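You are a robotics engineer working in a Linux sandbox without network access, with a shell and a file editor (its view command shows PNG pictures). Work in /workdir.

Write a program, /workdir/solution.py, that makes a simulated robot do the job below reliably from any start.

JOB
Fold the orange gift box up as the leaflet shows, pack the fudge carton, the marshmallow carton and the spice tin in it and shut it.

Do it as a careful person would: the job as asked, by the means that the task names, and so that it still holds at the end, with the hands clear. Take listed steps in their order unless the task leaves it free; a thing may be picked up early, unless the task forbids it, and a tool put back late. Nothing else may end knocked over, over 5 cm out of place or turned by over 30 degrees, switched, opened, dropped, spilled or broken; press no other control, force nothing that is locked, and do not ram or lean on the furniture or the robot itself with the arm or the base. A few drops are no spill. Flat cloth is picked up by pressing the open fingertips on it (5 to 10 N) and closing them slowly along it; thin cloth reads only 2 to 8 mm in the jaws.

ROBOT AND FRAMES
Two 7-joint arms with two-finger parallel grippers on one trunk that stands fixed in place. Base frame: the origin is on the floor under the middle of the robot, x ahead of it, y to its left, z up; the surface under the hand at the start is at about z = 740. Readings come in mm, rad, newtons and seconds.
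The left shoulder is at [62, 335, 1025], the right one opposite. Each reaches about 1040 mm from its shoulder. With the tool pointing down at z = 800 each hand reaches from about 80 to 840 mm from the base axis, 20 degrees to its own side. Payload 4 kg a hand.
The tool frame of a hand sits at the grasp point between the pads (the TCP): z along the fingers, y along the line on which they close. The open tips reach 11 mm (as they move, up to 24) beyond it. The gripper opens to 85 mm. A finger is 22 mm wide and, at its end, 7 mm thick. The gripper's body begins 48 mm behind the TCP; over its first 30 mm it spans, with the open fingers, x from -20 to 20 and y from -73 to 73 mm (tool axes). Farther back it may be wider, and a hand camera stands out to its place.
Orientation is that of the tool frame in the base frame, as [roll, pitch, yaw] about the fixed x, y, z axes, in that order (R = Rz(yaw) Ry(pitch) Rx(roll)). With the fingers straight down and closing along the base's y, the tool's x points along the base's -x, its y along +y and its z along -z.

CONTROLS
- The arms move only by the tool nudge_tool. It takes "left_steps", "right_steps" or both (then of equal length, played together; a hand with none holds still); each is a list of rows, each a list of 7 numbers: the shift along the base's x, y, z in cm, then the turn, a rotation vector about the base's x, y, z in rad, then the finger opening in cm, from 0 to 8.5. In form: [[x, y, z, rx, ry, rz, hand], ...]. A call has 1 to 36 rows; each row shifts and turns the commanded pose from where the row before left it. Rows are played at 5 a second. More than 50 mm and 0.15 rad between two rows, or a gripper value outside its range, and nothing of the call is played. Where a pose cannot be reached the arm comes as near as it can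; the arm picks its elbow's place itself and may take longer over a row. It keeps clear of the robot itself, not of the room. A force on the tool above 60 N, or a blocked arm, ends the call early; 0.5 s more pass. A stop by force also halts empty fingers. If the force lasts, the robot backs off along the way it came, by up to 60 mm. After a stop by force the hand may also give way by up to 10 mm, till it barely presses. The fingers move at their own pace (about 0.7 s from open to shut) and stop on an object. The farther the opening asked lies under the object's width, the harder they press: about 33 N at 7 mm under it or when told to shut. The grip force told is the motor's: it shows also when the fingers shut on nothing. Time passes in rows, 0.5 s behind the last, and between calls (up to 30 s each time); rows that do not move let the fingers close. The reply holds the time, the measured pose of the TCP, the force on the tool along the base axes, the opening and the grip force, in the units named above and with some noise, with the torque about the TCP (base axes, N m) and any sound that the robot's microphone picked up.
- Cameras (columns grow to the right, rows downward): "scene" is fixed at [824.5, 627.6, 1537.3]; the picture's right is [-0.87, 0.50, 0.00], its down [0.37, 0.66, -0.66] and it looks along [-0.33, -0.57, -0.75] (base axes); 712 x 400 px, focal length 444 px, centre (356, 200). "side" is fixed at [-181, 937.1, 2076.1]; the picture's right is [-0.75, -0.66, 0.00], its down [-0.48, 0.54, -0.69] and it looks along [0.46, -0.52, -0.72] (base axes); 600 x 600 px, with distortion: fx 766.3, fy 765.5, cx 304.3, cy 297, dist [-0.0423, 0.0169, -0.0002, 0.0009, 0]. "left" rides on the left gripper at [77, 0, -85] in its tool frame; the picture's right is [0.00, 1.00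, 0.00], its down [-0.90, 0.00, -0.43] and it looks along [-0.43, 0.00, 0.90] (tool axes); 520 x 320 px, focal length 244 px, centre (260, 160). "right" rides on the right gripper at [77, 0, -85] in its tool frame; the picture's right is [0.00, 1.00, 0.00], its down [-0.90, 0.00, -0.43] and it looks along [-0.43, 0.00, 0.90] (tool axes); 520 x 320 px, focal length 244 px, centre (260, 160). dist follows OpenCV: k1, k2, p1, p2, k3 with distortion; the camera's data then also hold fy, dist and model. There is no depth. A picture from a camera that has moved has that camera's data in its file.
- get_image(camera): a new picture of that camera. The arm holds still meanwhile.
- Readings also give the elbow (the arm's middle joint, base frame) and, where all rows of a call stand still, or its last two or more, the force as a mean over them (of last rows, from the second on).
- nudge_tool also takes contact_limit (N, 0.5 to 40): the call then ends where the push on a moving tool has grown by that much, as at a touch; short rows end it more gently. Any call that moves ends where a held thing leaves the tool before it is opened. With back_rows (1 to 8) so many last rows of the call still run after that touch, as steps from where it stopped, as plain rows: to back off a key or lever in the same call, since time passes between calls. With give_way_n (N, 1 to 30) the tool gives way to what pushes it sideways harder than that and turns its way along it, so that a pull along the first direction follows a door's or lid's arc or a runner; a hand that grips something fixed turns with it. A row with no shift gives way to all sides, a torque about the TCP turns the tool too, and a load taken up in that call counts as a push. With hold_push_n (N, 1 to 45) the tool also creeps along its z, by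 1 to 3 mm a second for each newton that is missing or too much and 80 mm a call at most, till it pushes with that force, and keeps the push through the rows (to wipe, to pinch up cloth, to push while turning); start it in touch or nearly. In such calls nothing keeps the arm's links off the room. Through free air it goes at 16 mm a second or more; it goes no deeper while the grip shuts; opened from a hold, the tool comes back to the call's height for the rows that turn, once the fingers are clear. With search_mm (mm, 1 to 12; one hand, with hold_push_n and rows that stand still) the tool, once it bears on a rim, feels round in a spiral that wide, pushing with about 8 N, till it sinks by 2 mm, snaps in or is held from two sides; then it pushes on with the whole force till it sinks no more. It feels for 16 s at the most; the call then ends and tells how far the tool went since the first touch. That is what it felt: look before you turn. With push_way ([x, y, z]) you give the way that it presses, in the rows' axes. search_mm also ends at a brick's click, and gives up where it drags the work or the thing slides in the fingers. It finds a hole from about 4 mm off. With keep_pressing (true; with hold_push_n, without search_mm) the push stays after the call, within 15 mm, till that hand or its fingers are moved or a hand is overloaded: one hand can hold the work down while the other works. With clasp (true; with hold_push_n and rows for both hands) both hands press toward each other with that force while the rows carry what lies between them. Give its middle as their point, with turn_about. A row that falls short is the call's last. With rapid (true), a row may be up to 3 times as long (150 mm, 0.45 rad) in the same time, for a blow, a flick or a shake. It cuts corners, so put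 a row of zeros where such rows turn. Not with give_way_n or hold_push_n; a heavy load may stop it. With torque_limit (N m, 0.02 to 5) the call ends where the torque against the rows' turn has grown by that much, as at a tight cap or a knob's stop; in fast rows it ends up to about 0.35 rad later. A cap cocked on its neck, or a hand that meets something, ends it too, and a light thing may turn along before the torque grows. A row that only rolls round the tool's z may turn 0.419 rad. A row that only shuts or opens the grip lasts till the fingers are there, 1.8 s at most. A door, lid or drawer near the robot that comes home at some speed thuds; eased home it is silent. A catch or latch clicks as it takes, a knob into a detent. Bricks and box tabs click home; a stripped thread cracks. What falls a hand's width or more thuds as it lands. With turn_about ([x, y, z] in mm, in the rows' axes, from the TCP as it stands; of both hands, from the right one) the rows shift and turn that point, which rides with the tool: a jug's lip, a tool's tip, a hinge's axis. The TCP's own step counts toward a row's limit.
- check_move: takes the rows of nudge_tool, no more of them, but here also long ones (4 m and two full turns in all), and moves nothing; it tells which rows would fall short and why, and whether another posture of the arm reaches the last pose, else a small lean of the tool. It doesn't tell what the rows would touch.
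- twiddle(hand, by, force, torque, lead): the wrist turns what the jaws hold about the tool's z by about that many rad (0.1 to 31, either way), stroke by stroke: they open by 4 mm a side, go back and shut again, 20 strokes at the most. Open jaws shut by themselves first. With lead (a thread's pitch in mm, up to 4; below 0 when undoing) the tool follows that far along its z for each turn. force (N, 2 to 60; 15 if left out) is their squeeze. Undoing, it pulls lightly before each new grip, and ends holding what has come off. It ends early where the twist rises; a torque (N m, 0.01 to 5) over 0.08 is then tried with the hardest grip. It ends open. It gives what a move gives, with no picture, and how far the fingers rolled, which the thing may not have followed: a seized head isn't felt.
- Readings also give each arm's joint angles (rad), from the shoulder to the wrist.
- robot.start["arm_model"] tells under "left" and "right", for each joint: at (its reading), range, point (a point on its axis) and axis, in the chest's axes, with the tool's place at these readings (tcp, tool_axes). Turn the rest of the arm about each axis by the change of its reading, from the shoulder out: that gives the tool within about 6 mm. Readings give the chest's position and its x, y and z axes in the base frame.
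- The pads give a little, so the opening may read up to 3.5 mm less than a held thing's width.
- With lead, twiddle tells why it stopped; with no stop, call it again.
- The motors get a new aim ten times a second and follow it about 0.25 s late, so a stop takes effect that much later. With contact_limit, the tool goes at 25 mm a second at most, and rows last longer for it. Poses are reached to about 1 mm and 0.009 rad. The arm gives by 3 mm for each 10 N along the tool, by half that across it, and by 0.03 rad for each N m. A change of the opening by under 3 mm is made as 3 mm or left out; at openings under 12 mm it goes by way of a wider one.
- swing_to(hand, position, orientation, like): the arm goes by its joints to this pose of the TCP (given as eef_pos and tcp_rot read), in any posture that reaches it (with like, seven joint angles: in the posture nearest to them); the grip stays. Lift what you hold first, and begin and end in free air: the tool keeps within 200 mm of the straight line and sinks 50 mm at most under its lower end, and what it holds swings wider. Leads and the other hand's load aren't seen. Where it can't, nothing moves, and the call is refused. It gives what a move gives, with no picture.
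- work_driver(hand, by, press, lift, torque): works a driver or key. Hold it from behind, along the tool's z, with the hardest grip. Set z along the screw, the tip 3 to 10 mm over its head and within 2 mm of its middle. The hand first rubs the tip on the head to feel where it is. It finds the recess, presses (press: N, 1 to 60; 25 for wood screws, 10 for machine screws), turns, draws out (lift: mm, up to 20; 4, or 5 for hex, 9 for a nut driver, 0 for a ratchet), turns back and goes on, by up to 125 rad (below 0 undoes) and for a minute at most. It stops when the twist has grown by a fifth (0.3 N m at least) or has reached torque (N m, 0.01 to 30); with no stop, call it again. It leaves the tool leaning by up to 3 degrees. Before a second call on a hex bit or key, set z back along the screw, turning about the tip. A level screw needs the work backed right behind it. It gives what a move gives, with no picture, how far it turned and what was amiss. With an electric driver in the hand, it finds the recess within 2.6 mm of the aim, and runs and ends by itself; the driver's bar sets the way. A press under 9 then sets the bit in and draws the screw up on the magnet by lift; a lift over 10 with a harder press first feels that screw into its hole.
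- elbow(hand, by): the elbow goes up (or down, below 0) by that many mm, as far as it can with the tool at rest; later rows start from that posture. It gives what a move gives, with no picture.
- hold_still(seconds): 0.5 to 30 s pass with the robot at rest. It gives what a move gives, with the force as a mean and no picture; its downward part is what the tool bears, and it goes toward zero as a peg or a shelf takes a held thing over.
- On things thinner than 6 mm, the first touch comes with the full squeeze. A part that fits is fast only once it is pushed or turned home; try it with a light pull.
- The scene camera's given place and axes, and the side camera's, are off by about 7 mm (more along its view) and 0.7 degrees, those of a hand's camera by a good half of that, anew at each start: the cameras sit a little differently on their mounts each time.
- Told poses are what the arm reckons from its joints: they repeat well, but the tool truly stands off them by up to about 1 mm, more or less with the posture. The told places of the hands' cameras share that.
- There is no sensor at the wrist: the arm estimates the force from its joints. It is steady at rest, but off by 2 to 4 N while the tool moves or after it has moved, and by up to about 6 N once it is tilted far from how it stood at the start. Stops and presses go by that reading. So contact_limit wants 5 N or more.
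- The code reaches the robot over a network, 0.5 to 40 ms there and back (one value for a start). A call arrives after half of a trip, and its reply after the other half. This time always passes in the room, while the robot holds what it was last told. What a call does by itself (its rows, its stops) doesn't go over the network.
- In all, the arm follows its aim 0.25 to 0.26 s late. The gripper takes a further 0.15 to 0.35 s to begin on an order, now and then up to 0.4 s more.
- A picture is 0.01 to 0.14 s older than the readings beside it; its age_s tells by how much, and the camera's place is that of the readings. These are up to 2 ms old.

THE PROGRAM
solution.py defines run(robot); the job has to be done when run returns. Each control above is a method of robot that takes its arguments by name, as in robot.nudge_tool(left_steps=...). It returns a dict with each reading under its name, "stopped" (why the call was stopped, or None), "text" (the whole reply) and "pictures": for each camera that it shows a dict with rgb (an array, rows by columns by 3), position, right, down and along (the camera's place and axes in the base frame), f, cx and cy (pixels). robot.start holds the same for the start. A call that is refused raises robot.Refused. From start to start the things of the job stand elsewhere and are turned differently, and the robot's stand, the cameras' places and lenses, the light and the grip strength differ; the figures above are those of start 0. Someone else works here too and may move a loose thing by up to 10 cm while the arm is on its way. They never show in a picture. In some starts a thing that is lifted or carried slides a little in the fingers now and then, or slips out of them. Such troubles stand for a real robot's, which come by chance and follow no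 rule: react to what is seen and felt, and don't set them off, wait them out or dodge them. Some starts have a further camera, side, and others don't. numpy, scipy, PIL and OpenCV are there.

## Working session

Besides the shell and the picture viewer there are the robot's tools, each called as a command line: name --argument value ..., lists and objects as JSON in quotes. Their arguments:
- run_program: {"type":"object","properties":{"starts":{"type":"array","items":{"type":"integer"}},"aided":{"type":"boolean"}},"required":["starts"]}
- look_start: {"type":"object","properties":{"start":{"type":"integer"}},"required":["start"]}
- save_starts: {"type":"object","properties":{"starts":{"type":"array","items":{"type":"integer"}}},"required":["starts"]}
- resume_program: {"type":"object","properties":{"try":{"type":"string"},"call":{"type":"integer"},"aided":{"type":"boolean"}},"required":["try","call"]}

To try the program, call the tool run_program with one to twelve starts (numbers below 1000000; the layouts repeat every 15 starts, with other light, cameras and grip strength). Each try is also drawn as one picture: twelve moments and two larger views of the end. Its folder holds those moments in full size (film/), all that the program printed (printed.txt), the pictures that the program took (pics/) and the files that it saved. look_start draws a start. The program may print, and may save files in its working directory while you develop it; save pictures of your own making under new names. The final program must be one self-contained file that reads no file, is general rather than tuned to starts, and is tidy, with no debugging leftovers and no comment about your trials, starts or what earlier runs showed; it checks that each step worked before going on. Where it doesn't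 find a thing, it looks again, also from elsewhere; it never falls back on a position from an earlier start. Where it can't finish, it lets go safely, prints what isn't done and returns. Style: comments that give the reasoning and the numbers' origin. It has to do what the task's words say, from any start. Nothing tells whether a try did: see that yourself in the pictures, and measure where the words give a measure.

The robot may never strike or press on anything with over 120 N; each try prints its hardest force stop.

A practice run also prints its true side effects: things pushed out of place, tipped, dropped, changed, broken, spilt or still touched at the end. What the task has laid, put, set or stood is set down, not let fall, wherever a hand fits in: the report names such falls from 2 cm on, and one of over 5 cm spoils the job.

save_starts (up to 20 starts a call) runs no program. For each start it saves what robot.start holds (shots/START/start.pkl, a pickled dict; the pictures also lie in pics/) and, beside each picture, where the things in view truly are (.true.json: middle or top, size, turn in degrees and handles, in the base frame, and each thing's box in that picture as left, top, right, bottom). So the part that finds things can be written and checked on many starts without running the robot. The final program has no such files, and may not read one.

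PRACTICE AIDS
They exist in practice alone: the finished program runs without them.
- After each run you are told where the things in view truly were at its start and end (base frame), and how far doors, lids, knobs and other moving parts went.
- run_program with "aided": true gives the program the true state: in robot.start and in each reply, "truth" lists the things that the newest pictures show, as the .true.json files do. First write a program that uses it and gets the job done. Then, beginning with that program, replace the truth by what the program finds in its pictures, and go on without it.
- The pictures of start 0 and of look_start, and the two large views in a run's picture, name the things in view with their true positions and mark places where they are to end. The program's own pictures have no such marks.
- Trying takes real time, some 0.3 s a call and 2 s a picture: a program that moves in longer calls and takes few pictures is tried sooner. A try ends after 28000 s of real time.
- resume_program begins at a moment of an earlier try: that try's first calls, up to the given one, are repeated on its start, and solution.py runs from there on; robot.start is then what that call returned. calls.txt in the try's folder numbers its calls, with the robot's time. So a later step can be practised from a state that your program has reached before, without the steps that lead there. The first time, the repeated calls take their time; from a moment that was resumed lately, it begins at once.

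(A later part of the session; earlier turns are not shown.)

```bash
cd /workdir; cat src/a_base.py src/b_shape.py src/c_see.py
```

```text
import itertools
import math
import re
from collections import namedtuple
from functools import partial

import cv2
import numpy as np
from scipy.spatial.transform import Rotation

TABLE = 740.0                      # height of the table top, from the task
RIGHT, LEFT = 1, -1                # a hand's number is also the sign that mirrors its moves
NAME = {RIGHT: "right", LEFT: "left"}
SHOULDER = {hand: np.array([62, -335 * hand, 1025]) for hand in NAME}
U, V, Z = np.eye(3)                # box axes: to the right, toward the lid, up

# A waypoint of a hand. pace is the most that it moves in one row, in mm; the robot allows 50.
Way = namedtuple("Way", "position turn opening pace", defaults=[45])


class Trouble(Exception):
    """A step did not give what it should."""


def sin(deg):
    return math.sin(math.radians(deg))


def cos(deg):
    return math.cos(math.radians(deg))


def wrap(deg, period=360):
    return (deg + period / 2) % period - period / 2


def norm(vector):
    return float(np.linalg.norm(vector))


def rot(axis, deg):
    """Matrix of a turn about a unit axis."""
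    x, y, z = axis
    cross = np.array([[0, -z, y], [z, 0, -x], [-y, x, 0]])
    return np.eye(3) + sin(deg) * cross + (1 - cos(deg)) * cross @ cross


def tip_length(opening):
    """How far the fingertips stand beyond the TCP: 24 mm shut, 11 mm open, on a 57 mm link."""
    return 24 - math.sqrt(57 ** 2 - 6 ** 2) + math.sqrt(57 ** 2 - (opening / 2 - 6) ** 2)


def attitude(camera=180, out=0, near=0):
    """Orientation of the right hand in box axes, starting from fingers straight down.

    camera: where its camera stands (0 lid side, 90 inner side, 180 front, -90 outer side).
    out, near: how far its body leans to its own side and toward the front, in degrees.
    """
    return rot(U, near) @ rot(V, out) @ rot(Z, camera) @ np.column_stack([V, U, -Z])


class Frame:
    """A place and heading on the table; with yaw -90, v points away from the robot."""

    def __init__(self, x, y, yaw=-90.0):
        self.origin, self.yaw, self.axes = np.array([x, y, TABLE]), yaw, rot(Z, yaw)

    def world(self, point):
        return self.origin + np.asarray(point, float) @ self.axes.T

    def local(self, point):
        return (np.asarray(point, float) - self.origin) @ self.axes

    def pose(self, hand, tip, turn, opening=0, finger=0, pace=45):
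        """Waypoint that puts the fingertips at tip. It is written for the right hand and mirrored
        for the left. finger = 1 or -1 puts the pad on that side of the tool's y there instead."""
        tcp = np.asarray(tip, float) - turn @ [0, finger * opening / 2, tip_length(opening)]
        mirror = np.diag([hand, 1.0, 1.0])
        return Way(self.world(mirror @ tcp), self.axes @ mirror @ turn @ np.diag([1.0, hand, 1.0]), opening, pace)

    def moved(self, u=0.0, v=0.0, turn=0.0):
        return Frame(*self.world((u, v, 0))[:2], self.yaw + turn)

    def gap(self, other):
        """How far two places of the box differ at its side walls, in mm."""
        return max(norm(self.world(p) - other.world(p)) for p in (100 * U, -100 * U))


# ---------------------------------------------------------------------------------------------
# The shapes of the things. The blank is measured flat, in mm, from the middle of its floor.

CARD = 3.0                         # thickness; every crease turns about the card's mid-plane
HALF_DEPTH = 61.5                  # middle of the floor to the front and back creases
LID_CREASE, TUCK_CREASE = 119.6, 239.2
EAR_CREASE, WING_CREASE = 95.0, 87.0
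SIDE_CREASE, TOP_CREASE, INNER_CREASE = 98.2, 156.4, 163.2


def both_ways(half, flip):
    return half + [tuple(np.multiply(point, flip)) for point in reversed(half)]


def blank_panels():
    """name: (panel it hangs on, point and axis of its crease, convex pieces of its outline).
    Panels that come in pairs are named (panel, side). The floor's angle is that by which the box has tipped back."""
    def wide(*half):
        return both_ways(list(half), (-1, 1))

    def deep(*half):
        return both_ways(list(half), (1, -1))

    panels = {
        "floor": ("table", HALF_DEPTH * V, -U, [wide((SIDE_CREASE, -HALF_DEPTH), (SIDE_CREASE, HALF_DEPTH))]),
        "front": ("floor", -HALF_DEPTH * V, -U, [wide((EAR_CREASE, -119.3), (EAR_CREASE, -HALF_DEPTH))]),
        "back": ("floor", HALF_DEPTH * V, U, [wide((EAR_CREASE, HALF_DEPTH), (EAR_CREASE, LID_CREASE))]),
        "lid": ("back", LID_CREASE * V, U, [wide((WING_CREASE, LID_CREASE), (WING_CREASE, TUCK_CREASE))]),
        "tuck": ("lid", TUCK_CREASE * V, U, [wide((82, TUCK_CREASE), (82, 272), (77, 285), (64, 290.5))]),
    }
    ear = [(EAR_CREASE, 64), (148, 64), (151.8, 68), (151.8, 101), (127, 114.7), (EAR_CREASE, 117.5)]
    wing = [(WING_CREASE, 121), (100, 125.5), (110, 133), (124, 151.5), (135.4, 172), (135.4, 215), (WING_CREASE, 232.5)]
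    tab = [(218, 22), (221.6, 23), (221.6, 43), (218, 44)]
    pairs = {
        "front ear": ("front", EAR_CREASE, [np.multiply(ear, (1, -1))]),
        "back ear": ("back", EAR_CREASE, [ear]),
        "wing": ("lid", WING_CREASE, [wing]),
        "outer": ("floor", SIDE_CREASE, [deep((SIDE_CREASE, HALF_DEPTH), (TOP_CREASE, HALF_DEPTH))]),
        "top": ("outer", TOP_CREASE, [deep((TOP_CREASE, 58), (INNER_CREASE, 58))]),
        "inner": ("top", INNER_CREASE, [deep((INNER_CREASE, 58), (218.8, 55.2)), tab, np.multiply(tab, (1, -1))]),
    }
    for side, (name, (parent, crease, pieces)) in itertools.product((RIGHT, LEFT), pairs.items()):
        panels[name, side] = ((parent, side) if parent in pairs else parent, side * crease * U, -side * V,
                              [np.multiply(piece, (side, 1)) for piece in pieces])
    return panels


def prism(outline, height):
    return np.array([(*point, z) for z in (0, height) for point in outline], float)


PANELS = blank_panels()
CREASES = list(PANELS)
SLABS = {name: [prism(piece, CARD) for piece in panel[3]] for name, panel in PANELS.items()}
DOTS = {name: [np.array([(u, v, CARD / 2) for u in range(-210, 211, 20) for v in range(-110, 291, 20)
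                         if cv2.pointPolygonTest(np.float32(panel[3][0]), (u, v), False) > 0]).reshape(-1, 3)]
        for name, panel in PANELS.items()}


def box_solid(state, shapes=SLABS):
    """Convex pieces of the box in the base frame, or with DOTS points spread evenly over it.
    state = x, y, yaw and the angles of CREASES."""
    frame = Frame(*state[:3])
    placed = {"table": (frame.axes, frame.origin)}
    for name, angle in zip(CREASES, state[3:]):
        parent, point, axis, _ = PANELS[name]
        (turn, shift), own, point = placed[parent], rot(axis, angle), point + CARD / 2 * Z
        placed[name] = turn @ own, shift + turn @ (point - own @ point)
    return [slab @ turn.T + shift for name, (turn, shift) in placed.items() for slab in shapes.get(name, ())]


class Item:
    """A thing to pack. Sizes are length, width and height as it lies; place is x, y, yaw and the
    height of its underside over the table."""

    def __init__(self, name, colours, size, is_round=False):
        self.name, self.colours, self.size, self.is_round = name, colours, size, is_round
        self.upright = size, is_round
        self.place, self.handled = None, False

    def ways_to_lie(self):
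        """As it is meant to or, if it may have slipped from the fingers, on its side."""
        (length, width, height), _ = self.upright
        return [self.upright] + [((length, height, width), False)] * self.handled

    def solid(self):
        return item_solid(self.place, self.size, self.is_round)[0]


def item_solid(place, size, is_round):
    if is_round:
        outline = [(cos(a), sin(a)) for a in range(0, 360, 15)]
    else:
        outline = [(1, 1), (-1, 1), (-1, -1), (1, -1)]
    return [Frame(*place[:3]).world(prism(np.multiply(outline, size[:2]) / 2, size[2])) + place[3] * Z]


def clearance(first, second):
    """Gap between two convex shapes seen from above, below zero where they overlap."""
    ways = np.array([(cos(a), sin(a)) for a in range(0, 360, 5)]).T
    return float(((first[:, :2] @ ways).min(0) - (second[:, :2] @ ways).max(0)).max())


# ---------------------------------------------------------------------------------------------
# Seeing. A shape is found by moving its model until its outline covers its colour in the pictures.

def square(size):
    return np.ones((size, size), np.uint8)


def grown(mask, pixels):
    return cv2.dilate(mask.astype(np.uint8), square(2 * pixels + 1)) > 0


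class Eye:
    """What is learnt about a hand's camera: its colour cast and how it sits on its mount."""

    def __init__(self):
        self.white = None
        self.mount = np.zeros(6)   # shift (mm) and turn (degrees) in the camera's own axes


class View:
    """A picture of a hand's camera, sorted into colours.
    hidden: balls (centre, radius) that cover those parts of the robot that are not black."""

    def __init__(self, picture, eye, hidden=()):
        self.eye, self.f, self.centre = eye, picture["f"], np.array([picture["cx"], picture["cy"]])
        self.told_place = np.array(picture["position"], float)
        self.told_axes = np.column_stack([picture[k] for k in ("right", "down", "along")])
        rgb = np.asarray(picture["rgb"], np.float32) + 2      # the 2 keeps ratios sane in black
        self.shape = rgb.shape[:2]
        if eye.white is None:      # the first picture shows mostly bare table, which is grey
            pale = rgb[(rgb.min(2) > 0.6 * rgb.max(2)) & (rgb.max(2) > 90)]
            eye.white = np.median(pale, axis=0)
        self.rgb = rgb / eye.white
        red, green, blue = cv2.GaussianBlur(self.rgb, (0, 0), 0.7).transpose(2, 0, 1)
        # Against the table's grey, (green + blue) / red is under 1.0 on the card, in light and in
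        # shade, and over 1.16 on the wooden floor, which is the nearest colour in the room.
        self.orange = (green + blue < 1.08 * red) & (green > 1.15 * blue) & (red > 0.12)
        self.green = (green > 1.25 * red) & (green > 1.12 * blue) & (green > 0.12)
        self.purple = (blue > 1.4 * green) & (red > 1.1 * green) & (blue > 0.15)
        self.warm = (red > 1.2 * blue) & (red > 1.1 * green) & (red > 0.15)   # the fudge's lettering, also in glare
        self.black = (np.maximum(red, np.maximum(green, blue)) < 0.33) & ~(self.orange | self.green | self.purple)
        self.wood = (green + blue < 1.65 * red) & (green > 1.1 * blue) & ~(self.orange | self.black | self.green)
        self.bare = (green + blue > 1.7 * red) & (abs(green - blue) < 0.2 * green) & (red > 0.4) & ~self.green
        self.robot = np.zeros(self.shape, np.uint8)
        for point, radius in hidden:
            depth = (point - self.told_place) @ self.told_axes[:, 2]
            if depth > radius:
                ring = point + radius * BALL
                cv2.fillConvexPoly(self.robot, cv2.convexHull(self.project(ring).astype(np.int32)), 1)
        self.robot = self.robot > 0
        self.card = self.cover(self.orange), ~grown(self.black | self.green | self.purple | self.robot, 2)
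        light = cv2.GaussianBlur(np.log(self.rgb + 0.1), (0, 0), 0.8)
        x, y = (cv2.Sobel(light, cv2.CV_32F, *order, scale=1 / 8) for order in ((1, 0), (0, 1)))
        self.slopes = np.dstack([product.mean(2) * ~self.robot for product in (x * x, x * y, y * y)])

    def cover(self, mask):
        """The share of each pixel that the thing covers, from how its colour mixes with the
        background's along the mask's border. It places an outline to a fraction of a pixel."""
        inner, outer = ~grown(~mask, 1), ~grown(mask, 2)
        counts = [cv2.blur(part.astype(np.float32), (9, 9)) for part in (inner, outer)]
        thing, ground = (cv2.blur(self.rgb * part[..., None], (9, 9)) / (count[..., None] + 1e-6)
                         for part, count in zip((inner, outer), counts))
        share = ((self.rgb - ground) * (thing - ground)).sum(2) / (((thing - ground) ** 2).sum(2) + 1e-6)
        mixed = ~inner & ~outer & (np.minimum(*counts) > 0.03)
        return np.where(mixed, share.clip(0, 1), mask).astype(np.float32)

    def camera(self):
        mount = self.eye.mount
        return (self.told_place + self.told_axes @ mount[:3],
                self.told_axes @ Rotation.from_rotvec(mount[3:], degrees=True).as_matrix())

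    def project(self, points):
        place, axes = self.camera()
        seen = (points - place) @ axes
        return (self.centre + self.f * seen[..., :2] / np.maximum(seen[..., 2:], 10)).clip(-4000, 4000)

    def read(self, mask, points):
        """A mask's values at points of the room; zero where the picture doesn't show them."""
        column, row = np.moveaxis(self.project(points), -1, 0)
        shown = (column >= 0) & (column < self.shape[1]) & (row >= 0) & (row < self.shape[0])
        return shown * mask[row.astype(int) * shown, column.astype(int) * shown]

    def ground(self, pixels, height=0.0):
        """Where the rays of these pixels meet a level plane that high over the table."""
        place, axes = self.camera()
        pixels = np.asarray(pixels, float)
        rays = np.concatenate([(pixels - self.centre) / self.f, np.ones_like(pixels[..., :1])], -1) @ axes.T
        return place + rays * (TABLE + height - place[2]) / np.minimum(rays[..., 2:], -1e-3)

    def paint(self, pieces, fine=4):
        """The picture that convex pieces would give, drawn fine times as sharp and averaged."""
        height, width = self.shape
        canvas = np.zeros((int(height * fine), int(width * fine)), np.uint8)
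        for piece in pieces:
            corners = ((self.project(piece) * fine - 0.5) * 16).astype(np.int32)
            cv2.fillConvexPoly(canvas, cv2.convexHull(corners), 255, shift=4)
        if fine > 1:
            canvas = cv2.resize(canvas, (width, height), interpolation=cv2.INTER_AREA)
        return canvas.astype(np.float32) / 255


BALL = np.array([np.divide(d, norm(d)) for d in itertools.product((-1, 0, 1), repeat=3) if any(d)])


def sample(image, pixels):
    pixels = (pixels - 0.5).astype(np.float32)
    return cv2.remap(image, pixels[..., 0], pixels[..., 1], cv2.INTER_LINEAR)


def outline_errors(view, target, pieces, reach):
    """Points every 5 pixels round the model's outline, and how far outside each the real one lies.
    Gives: the two corners that a point lies between, its share of the way, its normal, its error."""
    (cover, known), painted = target, view.paint(pieces)
    corners, first, edges = view.project(np.vstack(pieces)), 0, []
    for piece in pieces:
        ring = first + cv2.convexHull(corners[first:first + len(piece)].astype(np.float32), returnPoints=False)[:, 0]
        first += len(piece)
        for a, b in zip(ring, np.roll(ring, -1)):
            count = min(round(norm(corners[b] - corners[a]) / 5), 150)
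            edges += [(a, b, (k + 0.5) / count) for k in range(count)]
    a, b, share = (np.array(column) for column in zip(*edges or [(0, 1, 0.5)]))
    along = corners[b] - corners[a]
    points = corners[a] + share[:, None] * along
    normals = along[:, ::-1] * (1, -1) / np.linalg.norm(along, axis=1, keepdims=True).clip(1e-6)
    known = known.astype(np.float32)
    keep = (sample(painted, (points + 2 * normals)[:, None])[:, 0] < 0.2) & (sample(known, points[:, None])[:, 0] > 0.9)
    across = points[:, None] + np.arange(-reach, reach + 1)[:, None] * normals[:, None]
    errors = sample((cover - painted) * known, across).sum(1)
    return a[keep], b[keep], share[keep, None], normals[keep], errors[keep]


def fit(solid, expected, spread, sights, start=None, eyes=(), reaches=(14, 14, 14, 7, 7, 7, 3, 3, 3, 3)):
    """Gauss-Newton fit of a shape's state to (view, target) pairs, held loosely to what is expected.
    The mounts of the eyes named are fitted along with it; the task puts their error at about
    4 mm and 0.4 degrees. Gives the state and the share of the outline that fits."""
    size = len(expected)
    expected = np.concatenate([expected, np.zeros(6 * len(eyes))])
    spread = np.concatenate([spread, np.tile([3, 3, 5, 0.3, 0.3, 0.3], len(eyes))])
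    state = np.concatenate([expected[:size] if start is None else start, *(eye.mount for eye in eyes)])
    free = np.flatnonzero(spread)

    def place(values):
        for eye, mount in zip(eyes, values[size:].reshape(-1, 6)):
            eye.mount = mount
        pieces = solid(values[:size])
        corners = np.vstack(pieces)
        return pieces, [view.project(corners) for view, _ in sights]

    for reach in reaches:
        moved = [place(state + 0.01 * np.eye(len(state))[k])[1] for k in free]
        pieces, pixels = place(state)
        rows, errors = [], []
        for k, (view, target) in enumerate(sights):
            slope = np.stack([(m[k] - pixels[k]) / 0.01 for m in moved], -1)
            a, b, share, normals, error = outline_errors(view, target, pieces, reach)
            rows.append(np.einsum("ni,nij->nj", normals, slope[a] + share[..., None] * (slope[b] - slope[a])))
            errors.append(error)
        rows, errors = np.vstack(rows), np.concatenate(errors)
        weight = 1 / (1 + (errors / (0.35 * reach)) ** 2) / (reach / 3) ** 2   # outliers count little
        matrix = rows.T * weight @ rows + np.diag(spread[free] ** -2.0)
        state[free] += np.linalg.solve(matrix, rows.T @ (weight * errors) + (expected - state)[free] / spread[free] ** 2)
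    place(state)
    return state[:size], float((abs(errors) < 1.5).sum() / max(len(errors), 1))


def mismatch(pieces, sights):
    """Number of pixels in which model and pictures disagree."""
    return sum(float((abs(cover - view.paint(pieces, 1)) * known).sum()) for view, (cover, known) in sights)


def box_guesses(state, views, reach, swing):
    """The few states, up to reach mm and swing degrees from this one, that put most of the box on orange."""
    points = np.vstack(box_solid([0, 0, 0, *state[3:]], DOTS))
    steps = np.arange(-reach, reach + 1, 15)
    shifts = np.array([(state[0] + x, state[1] + y, 0) for x in steps for y in steps])
    guesses = []
    for yaw in state[2] + np.arange(-swing, swing + 1, 7.5):
        spots = shifts[:, None] + points @ rot(Z, yaw).T
        score = sum(view.read(np.where(view.orange, 1, -1) * view.card[1], spots).sum(1) for view in views)
        guesses.append((score.max(), np.array([*shifts[score.argmax(), :2], yaw, *state[3:]])))
    return [guess for _, guess in sorted(guesses, key=lambda pair: -pair[0])[:4]]


def table_edge(views):
    """The table's near edge, as a frame on it: the line with floor before it and table behind."""
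    across, ahead = np.meshgrid(np.arange(-300, 301, 6.0), np.arange(200, 700, 1.0))
    best = 0, None
    for yaw in np.arange(-96, -83.9, 0.5):
        spots = np.stack([ahead + across * cos(yaw), across * sin(yaw), 0 * ahead + TABLE], -1)
        votes = 0
        for view in views:
            floor, table = (view.read(mask & ~view.robot, spots) for mask in (view.wood, view.bare))
            votes = votes + sum((floor[8 - k:-8 - k] & table[8 + k:len(table) - 8 + k]).sum(1) for k in (2, 4, 8))
        if votes.max() > best[0]:
            best = votes.max(), Frame(ahead[8 + votes.argmax(), 0], 0, yaw)
    return best[1] if best[0] > 100 else None


def edge_scores(view, places, size, is_round):
    """For each place, how much of the thing's top and near bottom edges falls on sharp steps in the picture."""
    prism_corners = item_solid((0, 0, 0, 0), size, is_round)[0]
    corners = prism_corners[:len(prism_corners) // 2]
    sides, shares = np.roll(corners, -1, 0) - corners, [0.5] if is_round else np.linspace(0.08, 0.92, 7)
    turns = Rotation.from_euler("z", -places[:, 2:3], degrees=True).as_matrix()
    points = np.vstack([corners + share * sides for share in shares]) @ turns + places[:, None, [0, 1, 3]]
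    along = np.vstack([sides / 50] * len(shares)) @ turns
    # In the box, its walls may hide the bottom edges.
    facing = ((np.cross(along, Z) * (view.told_place - points)).sum(2) > 0) & (places[:, 3:] == 0)
    total = 0
    for height, shown in ((size[2], True), (0, facing)):
        pixels = view.project(points + height * Z)
        x, y = np.moveaxis(view.project(points + height * Z + along) - pixels, -1, 0)
        xx, xy, yy = np.moveaxis(sample(view.slopes, pixels), -1, 0)
        # The slope across the edge less that along it; soft shadows stay under 3 % a pixel.
        step = np.sqrt((((xx - yy) * (y * y - x * x) - 4 * xy * x * y) / (x * x + y * y + 1e-9)).clip(0))
        total = total + (shown * step / (step + 0.03)).sum(1)
    return total / (points.shape[1] + facing.sum(1))


def item_sightings(item, view, base, allowed):
    """Fits the item where it is expected and round every patch of its colours; gives (score, place, way
    it lies) for each. The things are glossy, so the colour only tells where to try, and the edges decide.
    base(point) is the height of what lies under a point; allowed(point) says where to look at all."""
    def pixel(point):              # mm to a pixel there
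        return norm(point - view.told_place) / view.f

    seeds, sightings = [] if item.place is None else [item.solid().mean(0)], []
    for colour in item.colours:
        _, _, boxes, centres = cv2.connectedComponentsWithStats(grown(getattr(view, colour) & ~view.robot, 1).astype(np.uint8))
        seeds += [point for area, point in zip(boxes[1:, 4], view.ground(centres[1:], 25)) if 150 < area * pixel(point) ** 2 < 9000]
    for seed, (handicap, lie) in itertools.product(seeds, zip((0, 0.06), item.ways_to_lie())):
        if not (allowed(seed) and pixel(seed) < 2.2 and view.read(~view.robot, seed)):
            continue
        place = np.array([*seed[:2], 0, base(seed)])
        for step, steps, turn, turns in ((3, 7, 7.5, 12), (1, 3, 1.5, 4), (0.4, 2, 0.6, 2)):
            shifts, yaws = step * np.arange(-steps, steps + 1), [0] if lie[1] else turn * np.arange(-turns, turns + 1)
            places = place + list(itertools.product(shifts, shifts, yaws, [0]))
            scores = edge_scores(view, places, *lie)
            place = places[scores.argmax()]
        inside = view.paint(item_solid(place, *lie), 1) > 0
        share = {colour: (getattr(view, colour) & inside).sum() / max(inside.sum(), 1)
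                 for colour in ("orange", "black", "warm", "green", "purple")}
        # Under the lid the black carton mirrors so much orange that only a little black is left of it.
        if (share["orange"] < 0.6 or share["black"] > 0.05) and max(share[colour] for colour in item.colours) > 0.03 \
                and all(share[colour] < 0.1 for colour in ("green", "purple") if colour not in item.colours):
            sightings.append((scores.max() - handicap, place, lie))
    return sightings
```

```bash
cd /workdir; cat src/d_arms.py src/e_bench.py
```

```text
# ---------------------------------------------------------------------------------------------
# Moving.

def lean_and_roll(hand, turn):
    """An orientation as the lean of the fingers from straight down (a level rotation vector) and the
    camera's bearing, in degrees. The wrist can't roll through 210, so the bearing is cut there."""
    axis = np.cross(-Z, turn[:, 2])
    lean = axis / max(norm(axis), 1e-9) * math.degrees(math.atan2(norm(axis), -turn[2, 2]))
    camera = Rotation.from_rotvec(-lean, degrees=True).apply(turn[:, 0])
    return np.array([*lean[:2], wrap(hand * math.degrees(math.atan2(camera[1], camera[0])) - 30) + 30])


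def sweep(hand, first, last):
    """Change of lean and roll between two waypoints. Only a short roll of a leaning hand may cross the cut:
    that can go on from -140 to -185, and does so with its elbow in, where 175 would force the elbow out."""
    ends = [lean_and_roll(hand, way.turn) for way in (first, last)]
    change = ends[1] - ends[0]
    if abs(change[2]) > 300 and min(norm(end[:2]) for end in ends) > 25:
        change[2] = wrap(change[2])
    return change


def rows_needed(hand, first, last):
    """At most 8.3 degrees a row; the robot allows 8.6."""
    change = sweep(hand, first, last)
    return max(1, math.ceil(max(norm(last.position - first.position) / last.pace,
                                (norm(change[:2]) + abs(change[2])) / 8.3) - 1e-6))


def between(hand, first, last, share):
    *lean, roll = lean_and_roll(hand, first.turn) + share * sweep(hand, first, last)
    turn = Rotation.from_rotvec([*lean, 0], degrees=True).as_matrix() @ rot(Z, hand * roll) @ np.diag([1, -1, -1])
    return Way(first.position + share * (last.position - first.position), turn,
               first.opening + share * (last.opening - first.opening))


def shifted(way, shift, pace=45):
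    return way._replace(position=way.position + shift, pace=pace)


def backed(way, distance, pace=45):
    """The same waypoint, drawn back along the fingers."""
    return shifted(way, -distance * way.turn[:, 2], pace)


def in_reach(hand, way):
    """By the arm's model the wrist is 310 mm behind the TCP and 235 to 735 mm from the shoulder.
    Near both ends the joints run fast, so some of that is left unused."""
    return 310 < norm(backed(way, 310).position - SHOULDER[hand]) < 705


def posture(hand, way):
    """Joint angles to aim for: the elbow up, and tipped so that it takes some of the roll off the wrist."""
    roll = math.radians(lean_and_roll(hand, way.turn)[2])
    return [-0.25 * roll, 0.45, -0.35 * roll, 1.7, -0.5, 1.2, roll]


class Arms:
    """Plays waypoints as rows, and keeps track of the pose that each hand has been told."""

    def __init__(self, robot):
        self.robot, self.reply, self.clicks = robot, robot.start, 0
        self.aim = {hand: self.measured(hand) for hand in NAME}

    def call(self, control, **arguments):
        try:
            self.reply = {**self.reply, **getattr(self.robot, control)(**arguments)}   # a picture brings no readings
        except self.robot.Refused as refusal:
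            raise Trouble(f"{control} was refused: {refusal}") from refusal
        self.clicks += sum(line.count("click") for line in self.reply["text"].splitlines() if "heard" in line)
        return self.reply

    def reading(self, hand, name):
        return np.array(self.reply[f"{NAME[hand]}_{name}"], float)

    def measured(self, hand):
        turn = Rotation.from_euler("xyz", self.reading(hand, "tcp_rot")).as_matrix()
        return Way(self.reading(hand, "eef_pos"), turn, float(self.reading(hand, "opening")))

    def roll(self, hand):
        """The camera's bearing, counted the way that the wrist has rolled to it."""
        roll = lean_and_roll(hand, self.aim[hand].turn)[2]
        return roll - 360 if roll > 140 and self.reading(hand, "joint angles")[6] < 0 else roll

    def adopt(self, hand):
        """After a stop the robot takes the measured pose as the commanded one."""
        self.aim[hand] = self.measured(hand)._replace(opening=self.aim[hand].opening)

    def move(self, paths, feel=None, unbroken=False):
        """paths: the waypoints of one hand or both; both hands pass their n-th ones together. Gives True where
        the move has ended early: with feel (N) at a touch, with unbroken where something has left the fingers."""
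        plan, last = [], dict(self.aim)
        for index in range(max(map(len, paths.values()))):
            goal = {**last, **{hand: path[min(index, len(path) - 1)] for hand, path in paths.items()}}
            count = max(rows_needed(hand, last[hand], goal[hand]) for hand in paths)
            plan += [{hand: between(hand, last[hand], goal[hand], (k + 1) / count) for hand in NAME} for k in range(count)]
            last = goal
        hands = list(paths)
        while plan:
            steps = {f"{NAME[hand]}_steps": [self.row(hand, ways[hand]) for ways in plan[:36]] for hand in hands}
            reply = self.call("nudge_tool", **steps, **({"contact_limit": feel} if feel else {}))
            if not reply["stopped"] and "short by" not in reply["text"]:
                plan = plan[36:]
                continue
            for hand in NAME:
                self.adopt(hand)
            why = reply["stopped"] or "a pose is out of reach"
            if "left the tool" in why and not unbroken:
                # Card that slides off a finger counts as a lost load. Go on, and let a hand that
                # was pressing press again.
                plan, hands = plan[int(re.search(r"row (\d+)", why).group(1)) - 1:], list(NAME)
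            elif "left the tool" in why or feel and reply["stopped"]:
                return True
            else:
                raise Trouble(why)
        return False

    def row(self, hand, way):
        """The row that leads from the hand's aim to a waypoint, cut down to what a row may do."""
        aim = self.aim[hand]
        shift, turn = way.position - aim.position, Rotation.from_matrix(way.turn @ aim.turn.T).as_rotvec()
        shift, turn = shift / max(1, norm(shift) / 49.5), turn / max(1, norm(turn) / 0.149)
        self.aim[hand] = Way(aim.position + shift, Rotation.from_rotvec(turn).as_matrix() @ aim.turn, way.opening)
        return [*(shift / 10).tolist(), *turn.tolist(), float(np.clip(way.opening / 10, 0, 8.5))]

    def go(self, hand, *path, **options):
        return self.move({hand: path}, **options)

    def grip(self, hand, opening):
        """Sets the fingers, and gives the opening that they come to."""
        self.go(hand, self.aim[hand]._replace(opening=opening))
        return self.measured(hand).opening

    def wait(self, seconds):
        self.call("hold_still", seconds=seconds)

    def swing(self, hand, way):
        self.call("swing_to", hand=NAME[hand], position=way.position.tolist(),
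                  orientation=Rotation.from_matrix(way.turn).as_euler("xyz").tolist(), like=posture(hand, way))
        self.aim[hand] = way._replace(opening=self.aim[hand].opening)

    def settle(self, ways):
        """Takes hands to places in free air. An arm whose shoulder or wrist has gone through its straight
        position, or whose elbow has crept outward, would get into trouble later, so it is swung back."""
        try:
            self.move({hand: [way] for hand, way in ways.items()})
        except Trouble as trouble:
            if "reach" not in str(trouble):
                raise
        for hand, way in ways.items():
            joints, elbow = self.reading(hand, "joint angles"), self.reading(hand, "elbow")
            if (min(joints[1], joints[5]) < 0.1 or abs(joints[2] - posture(hand, way)[2]) > 0.55 or abs(elbow[1]) > 490
                    or norm(self.measured(hand).position - way.position) > 3):
                self.swing(hand, way)

    def balls(self, hand):
        """Balls that cover what this hand's camera may see of the robot: all pads, and the other arm."""
        balls = []
        for owner in NAME:
            position, turn, opening, _ = self.measured(owner)
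            balls += [(position + turn @ (0, side * (opening / 2 + 4), tip_length(opening) - back), 15)
                      for side in (1, -1) for back in (6, 18, 30, 42)]
        position, turn, _, _ = self.measured(-hand)
        wrist = position - 310 * turn[:, 2]
        links = [position + turn @ (77, 0, -90), *np.linspace(position - 75 * turn[:, 2], wrist, 8),
                 *np.linspace(wrist, self.reading(-hand, "elbow"), 8)]
        return balls + [(point, 55) for point in links]

# ---------------------------------------------------------------------------------------------
# Keeping track of the table and the things on it.

ROOM = Frame(0, 0)
# Places for both hands to look down from: y to the hand's own side, x, height, camera's bearing.
# The first three show the blank from three sides, which tells the cameras' mounts from its place.
VANTAGES = [(260, 470, 320, 180), (170, 570, 260, 0), (190, 550, 270, -90),
            (330, 600, 290, 90), (470, 560, 290, 90), (160, 470, 300, 0)]


class Bench:
    def __init__(self, robot):
        self.arms = Arms(robot)
        self.eyes = {hand: Eye() for hand in NAME}
        self.items = [Item("fudge carton", ["warm", "black"], (70, 42, 30)), Item("marshmallow carton", ["green"], (60, 42, 32)),
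                      Item("spice tin", ["purple"], (49, 49, 32), is_round=True)]
        self.box = None                            # frame in the middle of the box's floor
        self.angles = dict.fromkeys(CREASES, 0.0)
        self.edge = None                           # frame on the table's near edge
        self.overviews = []

    def state(self, box=None):
        box = box or self.box
        return np.array([*box.origin[:2], box.yaw, *self.angles.values()])

    def view(self, hand):
        picture = self.arms.call("get_image", camera=NAME[hand])["pictures"][NAME[hand]]
        return View(picture, self.eyes[hand], self.arms.balls(hand))

    def overview(self, y, x, height, camera):
        self.arms.move({hand: [ROOM.pose(hand, (y, x, height), attitude(camera))] for hand in NAME})
        self.overviews += [self.view(hand) for hand in NAME]

    def survey(self):
        """Finds the flat blank and the table's edge, and with them how the cameras sit."""
        def swing(*hands):
            for hand in hands:
                self.arms.swing(hand, ROOM.pose(hand, VANTAGES[0][:3], attitude(VANTAGES[0][3])))

        try:
            swing(RIGHT, LEFT)
        except Trouble:            # the left hand may have stood in the right one's way
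            swing(LEFT, RIGHT)
        for count, vantage in enumerate(VANTAGES):
            self.overview(*vantage)
            if count < 2:
                continue
            views = self.overviews[-6:]
            sights, spread = [(view, view.card) for view in views], [50, 50, 20] + [0] * len(CREASES)
            guesses = box_guesses(self.state(Frame(560, 0)), views[:4], 240, 180)
            guess = min((fit(box_solid, guess, spread, sights, reaches=(14,) * 4)[0] for guess in guesses),
                        key=lambda state: mismatch(box_solid(state), sights))
            state, share = fit(box_solid, guess, spread, sights, eyes=self.eyes.values())
            # Seen from before the table, its front face would pass for its top.
            edge = table_edge([view for view in self.overviews if view.told_place[0] > 530])
            if share > 0.85 and edge:
                self.box, self.edge = Frame(*state[:3]), edge
                return
            for eye in self.eyes.values():
                eye.mount = np.zeros(6)
        raise Trouble("the flat box and the table's edge were not both seen")

    def post(self, hand, camera=None, box=None):
        """Where a hand waits and watches: on its own side, above the open lid (232 mm)."""
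        camera = np.clip(self.arms.roll(hand) if camera is None else camera, -140, 110)   # well within the wrist's range
        middle = Frame(*np.clip((box or self.box).origin[:2], (420, -100), (600, 100)))
        return middle.pose(hand, (170, 0, 246), attitude(camera, 35))

    def look(self, cameras, folded=()):
        """Sends hands to their posts, as {hand: camera's bearing or None}, and finds the box anew.
        The creases in folded may stand at any angle."""
        for other in (None, 0, 110):
            self.arms.settle({hand: self.post(hand, camera if other is None else other) for hand, camera in cameras.items()})
            if self.locate([self.view(hand) for hand in cameras], folded):
                if other is not None:
                    self.arms.settle({hand: self.post(hand, camera) for hand, camera in cameras.items()})
                return
        raise Trouble("the box was not recognised")

    def locate(self, views, folded=()):
        """Fits place and creases of the box to these views; False if no fit explains them."""
        sights, expected = [(view, view.card) for view in views], self.state()
        # An unbroken crease stays flat; a broken one creeps and is moved by its neighbours.
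        spread = [30, 30, 10] + [20 if name in folded else 6 if angle > 10 else 1.5 for name, angle in self.angles.items()]

        def refined(state):
            state = fit(box_solid, expected, spread, sights, state, reaches=(14, 14, 7, 7))[0]
            for k in (3 + CREASES.index(name) for name in folded):
                options = [np.where(np.arange(len(state)) == k, angle, state) for angle in (state[k], *range(0, 121, 15))]
                state = min(options, key=lambda option: mismatch(box_solid(option), sights) + abs(option[k] - expected[k]))
            return fit(box_solid, expected, spread, sights, state, reaches=(7, 7, 7, 3, 3, 3))

        state, share = refined(expected)
        if share < 0.75:           # somebody may have moved it
            fits = [(state, share)] + [refined(guess) for guess in box_guesses(expected, views, 135, 45)]
            state, share = min(fits, key=lambda result: mismatch(box_solid(result[0]), sights))
        self.report(state, share)
        if share > 0.55:
            self.box, self.angles = Frame(*state[:3]), dict(zip(CREASES, state[3:]))
        return share > 0.55

    def report(self, state, share):
        pass

    def lies_at(self, goal, depth, turn):
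        u, v, _ = goal.local(self.box.origin)
        return abs(u) < 25 and abs(v) < depth and abs(wrap(self.box.yaw - goal.yaw)) < turn

    def in_box(self, point):
        u, v, _ = self.box.local(point)
        return abs(u) < SIDE_CREASE and abs(v) < HALF_DEPTH

    def sight(self, item, views, least=0.66):
        """Takes the item's place from the view that shows it best; False if none does."""
        def on_table(point):       # the leaflet stands 470 mm or more behind the edge
            u, v, _ = self.edge.local(point)
            return abs(u) < 620 and 0 < v < 500

        score, place, lie = max((sighting for view in views for sighting in item_sightings(
            item, view, lambda point: CARD * self.in_box(point), on_table)), key=lambda sighting: sighting[0], default=(0, 0, 0))
        if score > least:
            item.place, (item.size, item.is_round) = place, lie
        return score > least

    def search(self, item):
        """Looks from one place after another until the item shows."""
        self.arms.move({hand: [self.post(hand)] for hand in NAME})
        for vantage in VANTAGES[3:] + VANTAGES[:3]:
            self.overview(*vantage)
            if self.sight(item, self.overviews[-2:]):
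                return
        raise Trouble(f"the {item.name} was not found")
```

```bash
cd /workdir; cat src/f_porter.py src/h_job.py
```

```text
# ---------------------------------------------------------------------------------------------
# Carrying the things to be packed.

SQUEEZE = 8                        # mm under a thing's width, which gives the full grip
LOW = 45                           # how high things are carried: over one another, and no more, as they may slip
# The leaning hands need the table free this far to each side of the box while they fold it.
AISLE = 385


def footprint(way, beyond):
    """Corners of the fingers' ends, with so much added to each side of the opening."""
    half = way.opening / 2 + beyond
    return np.array([way.position + way.turn @ corner for corner in itertools.product((-11, 11), (-half, half), (-15, 20))])


class Porter(Bench):
    load = None                    # while something is carried: the hand, where it took it, and its width

    def fingers_fit(self, way, item):
        """A finger is 13 mm thick at the height of a carton and 25 mm at that of a wall."""
        walls = [piece for piece in box_solid(self.state()) if piece[:, 2].min() < TABLE + 40 < piece[:, 2].max()]
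        return (all(clearance(footprint(way, 13), other.solid()) > 1 for other in self.items if other is not item)
                and all(clearance(footprint(way, 25), wall) > 0 for wall in walls))

    def grasps(self, item, place, any_way):
        """Ways to grip the item if it lies at place, best first, as (hand, waypoint, width in the jaws).
        To pack it the hand must be upright and across its width; any_way allows others."""
        x, y, yaw, base = place
        length, width, _ = item.size
        hand = RIGHT if y < self.edge.origin[1] else LEFT
        arm = math.degrees(math.atan2(hand * (y - SHOULDER[hand][1]), x - SHOULDER[hand][0]))   # the arm's own bearing
        for lean in (0, 15, 30, 45) if any_way else (0,):
            # A leaning hand has its camera on the upper side; an upright one starts near the roll for packing.
            roll = arm if lean else arm + 50
            sides = [(hand * (roll + off), width) for off in (0, -45, 45, -85)] if item.is_round else \
                [(yaw, width)] + [(yaw + 90, length)] * any_way
            for (bearing, span), room in itertools.product(sides, (24, 12)):
                turn = attitude(wrap(hand * bearing - roll, 180) + roll) @ rot(V, lean)
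                way = backed(Frame(x, y).pose(hand, (0, 0, base + 22), turn, span), -10)._replace(opening=min(85, span + room))
                if in_reach(hand, way) and in_reach(hand, shifted(way, 90 * Z)) and self.fingers_fit(way, item):
                    yield hand, way, span

    def take(self, item, any_way=False):
        """Grips the item and lifts it. It may be moved while the hand is on its way, so the
        hand goes down only when its own camera shows it right below. Gives hand, waypoint and width."""
        seen_by = None
        for _ in range(6):
            hand, way, span = next(self.grasps(item, item.place, any_way), (None,) * 3)
            if not hand:
                raise Trouble(f"there is no way to grip the {item.name}")
            hover = backed(way, 110)._replace(opening=85)
            if seen_by == hand and rows_needed(hand, self.arms.aim[hand], hover._replace(pace=12)) == 1:
                break
            self.arms.move({hand: [hover], -hand: [self.post(-hand)]})
            view, seen_by = self.view(hand), hand
            for other in self.items:
                if not self.sight(other, [view]) and other is item:
                    self.search(item)
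                    seen_by = None
        else:
            raise Trouble(f"the {item.name} was not seen twice in one place")
        self.arms.go(hand, backed(way, 40))
        if self.arms.go(hand, way, feel=10):
            raise Trouble(f"the fingers met something on their way down to the {item.name}")
        item.handled = True
        if not span - 5.5 < self.arms.grip(hand, span - SQUEEZE) < span + 3:
            raise Trouble(f"the {item.name} is not squarely between the fingers")
        self.load = hand, way._replace(opening=span - SQUEEZE), span
        self.carry(hand, shifted(self.load[1], LOW * Z, pace=25))
        return self.load

    def carry(self, hand, *path, feel=None):
        """Empty jaws close to what was asked, which is well under the thing's width."""
        touched = self.arms.go(hand, *path, feel=feel, unbroken=True)
        if "left the tool" in str(self.arms.reply["stopped"]) or self.arms.measured(hand).opening < self.arms.aim[hand].opening + 2:
            self.load = None
            raise Trouble("the load has slipped from the fingers")
        return touched

    def set_down(self, hand, way, opening):
        """Lowers the load until it stands, which is at way or a little above if it has slid."""
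        self.carry(hand, shifted(way, -4 * Z, pace=3), feel=6)
        if self.arms.measured(hand).position[2] > way.position[2] + 18:
            raise Trouble("something is in the way of the load")
        self.arms.grip(hand, opening)
        self.load = None

    def put(self, hand, way, span):
        self.carry(hand, shifted(way, LOW * Z, pace=35), shifted(way, 20 * Z))
        self.set_down(hand, way, min(85, span + 20))
        self.arms.go(hand, backed(self.arms.aim[hand], 110))

    def put_back(self):
        """Takes what is carried over the box's walls and back to where it came from."""
        hand, way, span = self.load
        aim = self.arms.aim[hand]
        if norm(self.box.local(aim.position)[:2]) < 200:
            up = max(0, TABLE + 115 - aim.position[2]) * Z
            self.carry(hand, shifted(aim, up), shifted(aim, up + self.box.axes @ (0, -30, 0)),
                       shifted(aim, up + self.box.axes @ (hand * 250 - self.box.local(aim.position)[0], -30, 0)))
        self.put(hand, way, span)

    def out_of_the_way(self, item, place):
        """True where the item would lie clear of the blank's way and the hands', ready to be packed."""
        u, v, _ = self.edge.local((*place[:2], 0))
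        blank = np.vstack(box_solid(self.state()))
        track = np.vstack([blank, blank + self.edge.world((0, 120, 0)) - self.box.origin])
        return (abs(u) > AISLE and clearance(item_solid(place, item.size, item.is_round)[0], track) > 25
                and any(self.grasps(item, place, any_way=False)))

    def parking_place(self, item, hand, way):
        """The nearest free place out of the way, on table that has been seen bare."""
        spots = [self.edge.world((hand * u, v, 0)) for u in range(AISLE + 15, 520, 15) for v in range(80, 400, 20)]
        disc = np.array([(reach * cos(a), reach * sin(a), 0) for reach in (20, 60) for a in range(0, 360, 45)])
        for spot in sorted(spots, key=lambda spot: norm(spot[:2] - item.place[:2])):
            place = np.array([*spot[:2], item.place[2], 0])
            points = [point for point in spot + disc if norm(point[:2] - item.place[:2]) > 60]
            if (all(norm(spot[:2] - other.place[:2]) > 115 for other in self.items if other is not item)
                    and all(any(view.read(view.bare, point) for view in self.overviews) for point in points)
                    and in_reach(hand, shifted(way, (place - item.place)[[0, 1, 3]])) and self.out_of_the_way(item, place)):
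                return place
        raise Trouble(f"there is no free place for the {item.name}")

    def park(self, item):
        hand, way, span = self.take(item, any_way=True)
        place = self.parking_place(item, hand, way)
        self.put(hand, shifted(way, (place - item.place)[[0, 1, 3]]), span)
        item.place = place

    def clear_table(self):
        """Moves the things to be packed aside. One that another hems in has its turn after that one."""
        for item in self.items:
            if item.place is None and not self.sight(item, self.overviews):
                self.search(item)
        for _ in range(6):
            waiting = [item for item in self.items if not self.out_of_the_way(item, item.place)]
            if not waiting:
                return
            self.park(max(waiting, key=lambda item: any(self.grasps(item, item.place, any_way=True))))
        raise Trouble("the table could not be cleared")

    def pack(self, item, lowered_at, pushed_to, camera):
        """Puts the item on the box's floor at u = lowered_at and slides it to pushed_to. The hand comes from
        the front and goes down 13 mm before the middle, as the upright lid leaves it no more room."""
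        def at(u, v, z, pace=45):
            way = self.box.pose(hand, (hand * u, v, CARD + 12 + z), attitude(camera), span, pace=pace)
            return way._replace(opening=span - SQUEEZE)

        if not any(self.grasps(item, item.place, any_way=False)):
            self.park(item)
        hand, _, span = self.take(item)
        for _ in range(3):
            # The roll is done out to the side, where the camera can't meet the lid.
            self.carry(hand, at(hand * 250, -45, LOW))
            self.look({-hand: None})
            self.carry(hand, at(hand * 190, -45, 80), at(lowered_at, -45, 80, 35), at(lowered_at, -13, 80, 15))
            if not self.carry(hand, at(lowered_at, -13, 14), feel=8):
                break
            self.carry(hand, at(lowered_at, -13, 80), at(lowered_at, -45, 80), at(hand * 190, -45, 80))
        else:
            raise Trouble(f"the {item.name} meets something on its way into the box")
        v = -4 if camera == 180 else -12
        self.carry(hand, at(pushed_to, v, 14, 10))
        self.set_down(hand, at(pushed_to, v, 0), span + 5)
        item.place = np.array([*self.box.world((pushed_to, v, 0))[:2], self.box.yaw + 90, CARD])
        released = self.arms.aim[hand]
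        clear = shifted(released, self.box.axes @ (0, -30, 110))
        self.arms.go(hand, shifted(released, 30 * Z, 15), shifted(released, self.box.axes @ (0, -13 - v, 60)), clear, clear._replace(opening=85))
        view = self.view(hand)
        for other in self.items:
            if not self.sight(other, [view]) and other is item:
                raise Trouble(f"the {item.name} is not seen where it was put")

# ---------------------------------------------------------------------------------------------
# The job: its steps in order, each one checked.

# A step: what it is, how it is done, the angles that its creases should come to, by how much they may
# seem to fall short (they are seen to about 4 degrees), and any other check.
Step = namedtuple("Step", "what action angles slack done", defaults=[{}, 14, lambda: True])


class Job(Folder):
    def steps(self):
        def pack(item, *slot):
            return Step(f"pack the {item.name}", partial(self.pack, item, *slot), done=lambda: self.in_box((*item.place[:2], 0)))

        def ears(hand):
            return Step(f"fold in the {NAME[hand]} ears", partial(self.ears, hand), {("front ear", hand): 88, ("back ear", hand): 88})

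        def outer_wall(hand):
            return Step(f"raise the {NAME[hand]} outer wall", partial(self.outer_wall, hand), {("outer", hand): 49})

        def inner_wall(hand):      # its narrow top is hard to see, but a loose wall springs back by 40 degrees
            return Step(f"lock the {NAME[hand]} inner wall", partial(self.inner_wall, hand),
                        {("outer", hand): 90, ("top", hand): 91, ("inner", hand): 87}, slack=24)

        def wing(hand):
            return Step(f"fold the lid's {NAME[hand]} flap", partial(self.wing, hand), {("wing", hand): 86})

        fudge, marshmallow, tin = self.items
        return [
            Step("move the things to be packed aside", self.clear_table,
                 done=lambda: all(item.place is not None and self.out_of_the_way(item, item.place) for item in self.items)),
            Step("raise the front wall", self.front_wall, {"front": 72}),
            Step("lift the back wall", self.lift_back, {"back": 42, "floor": 0}),
            Step("raise the back wall", self.back_wall, {"back": 76}),
            ears(RIGHT), ears(LEFT), outer_wall(LEFT), outer_wall(RIGHT), inner_wall(LEFT), inner_wall(RIGHT),
            # In a row from the left. The hand is too wide to put anything right against a wall, so the
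            # finger beside the second carton pushes the first one there; the tin is held from the front.
            Step("slide the box to the middle", partial(self.to_distance, 520, 80, -50)),
            pack(fudge, -36, -36, 180), pack(marshmallow, 22, 2, 180), pack(tin, 55, 52, 90),
            Step("fold the tuck flap", self.tuck, {"tuck": 67}), wing(LEFT), wing(RIGHT),
            Step("shut the lid", self.shut, {"lid": 91, "tuck": 89}),
        ]

    def let_go(self):
        """Sets down what is carried, frees what is pinched and draws both hands back."""
        def try_to(action, *arguments, **options):
            try:
                action(*arguments, **options)
            except Trouble as trouble:
                print(f"while letting go: {trouble}")

        if self.load:
            try_to(self.put_back)
        for hand in NAME:
            try_to(self.arms.grip, hand, min(85, self.arms.measured(hand).opening + 20))
            if self.arms.aim[hand].position[2] < TABLE + 230:
                try_to(self.arms.go, hand, backed(self.arms.aim[hand], 90))
                try_to(self.arms.go, hand, shifted(self.arms.aim[hand], max(0, TABLE + 200 - self.arms.aim[hand].position[2]) * Z))
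        self.load = None

    def carry_out(self, step):
        for _ in range(4):
            before = dict(self.angles)
            try:
                step.action()
                self.angles.update(step.angles)
            except Trouble as trouble:
                print(f"{step.what}: {trouble}")
                self.let_go()
                self.angles = before
            self.look(BOTH, step.angles)
            if step.done() and all(self.angles[name] > angle - step.slack for name, angle in step.angles.items()):
                return
            print(f"{step.what}: not done yet")
        raise Trouble("four tries have failed")

    def run(self):
        left = self.steps()
        try:
            self.survey()
            while left:
                self.carry_out(left[0])
                left.pop(0)
        except Trouble as trouble:
            self.let_go()
            print(f"Stopped: {trouble}. Not done: {', '.join(step.what for step in left)}.")
        else:
            print("The box is folded, packed and shut.")


def run(robot):
    Job(robot).run()
```

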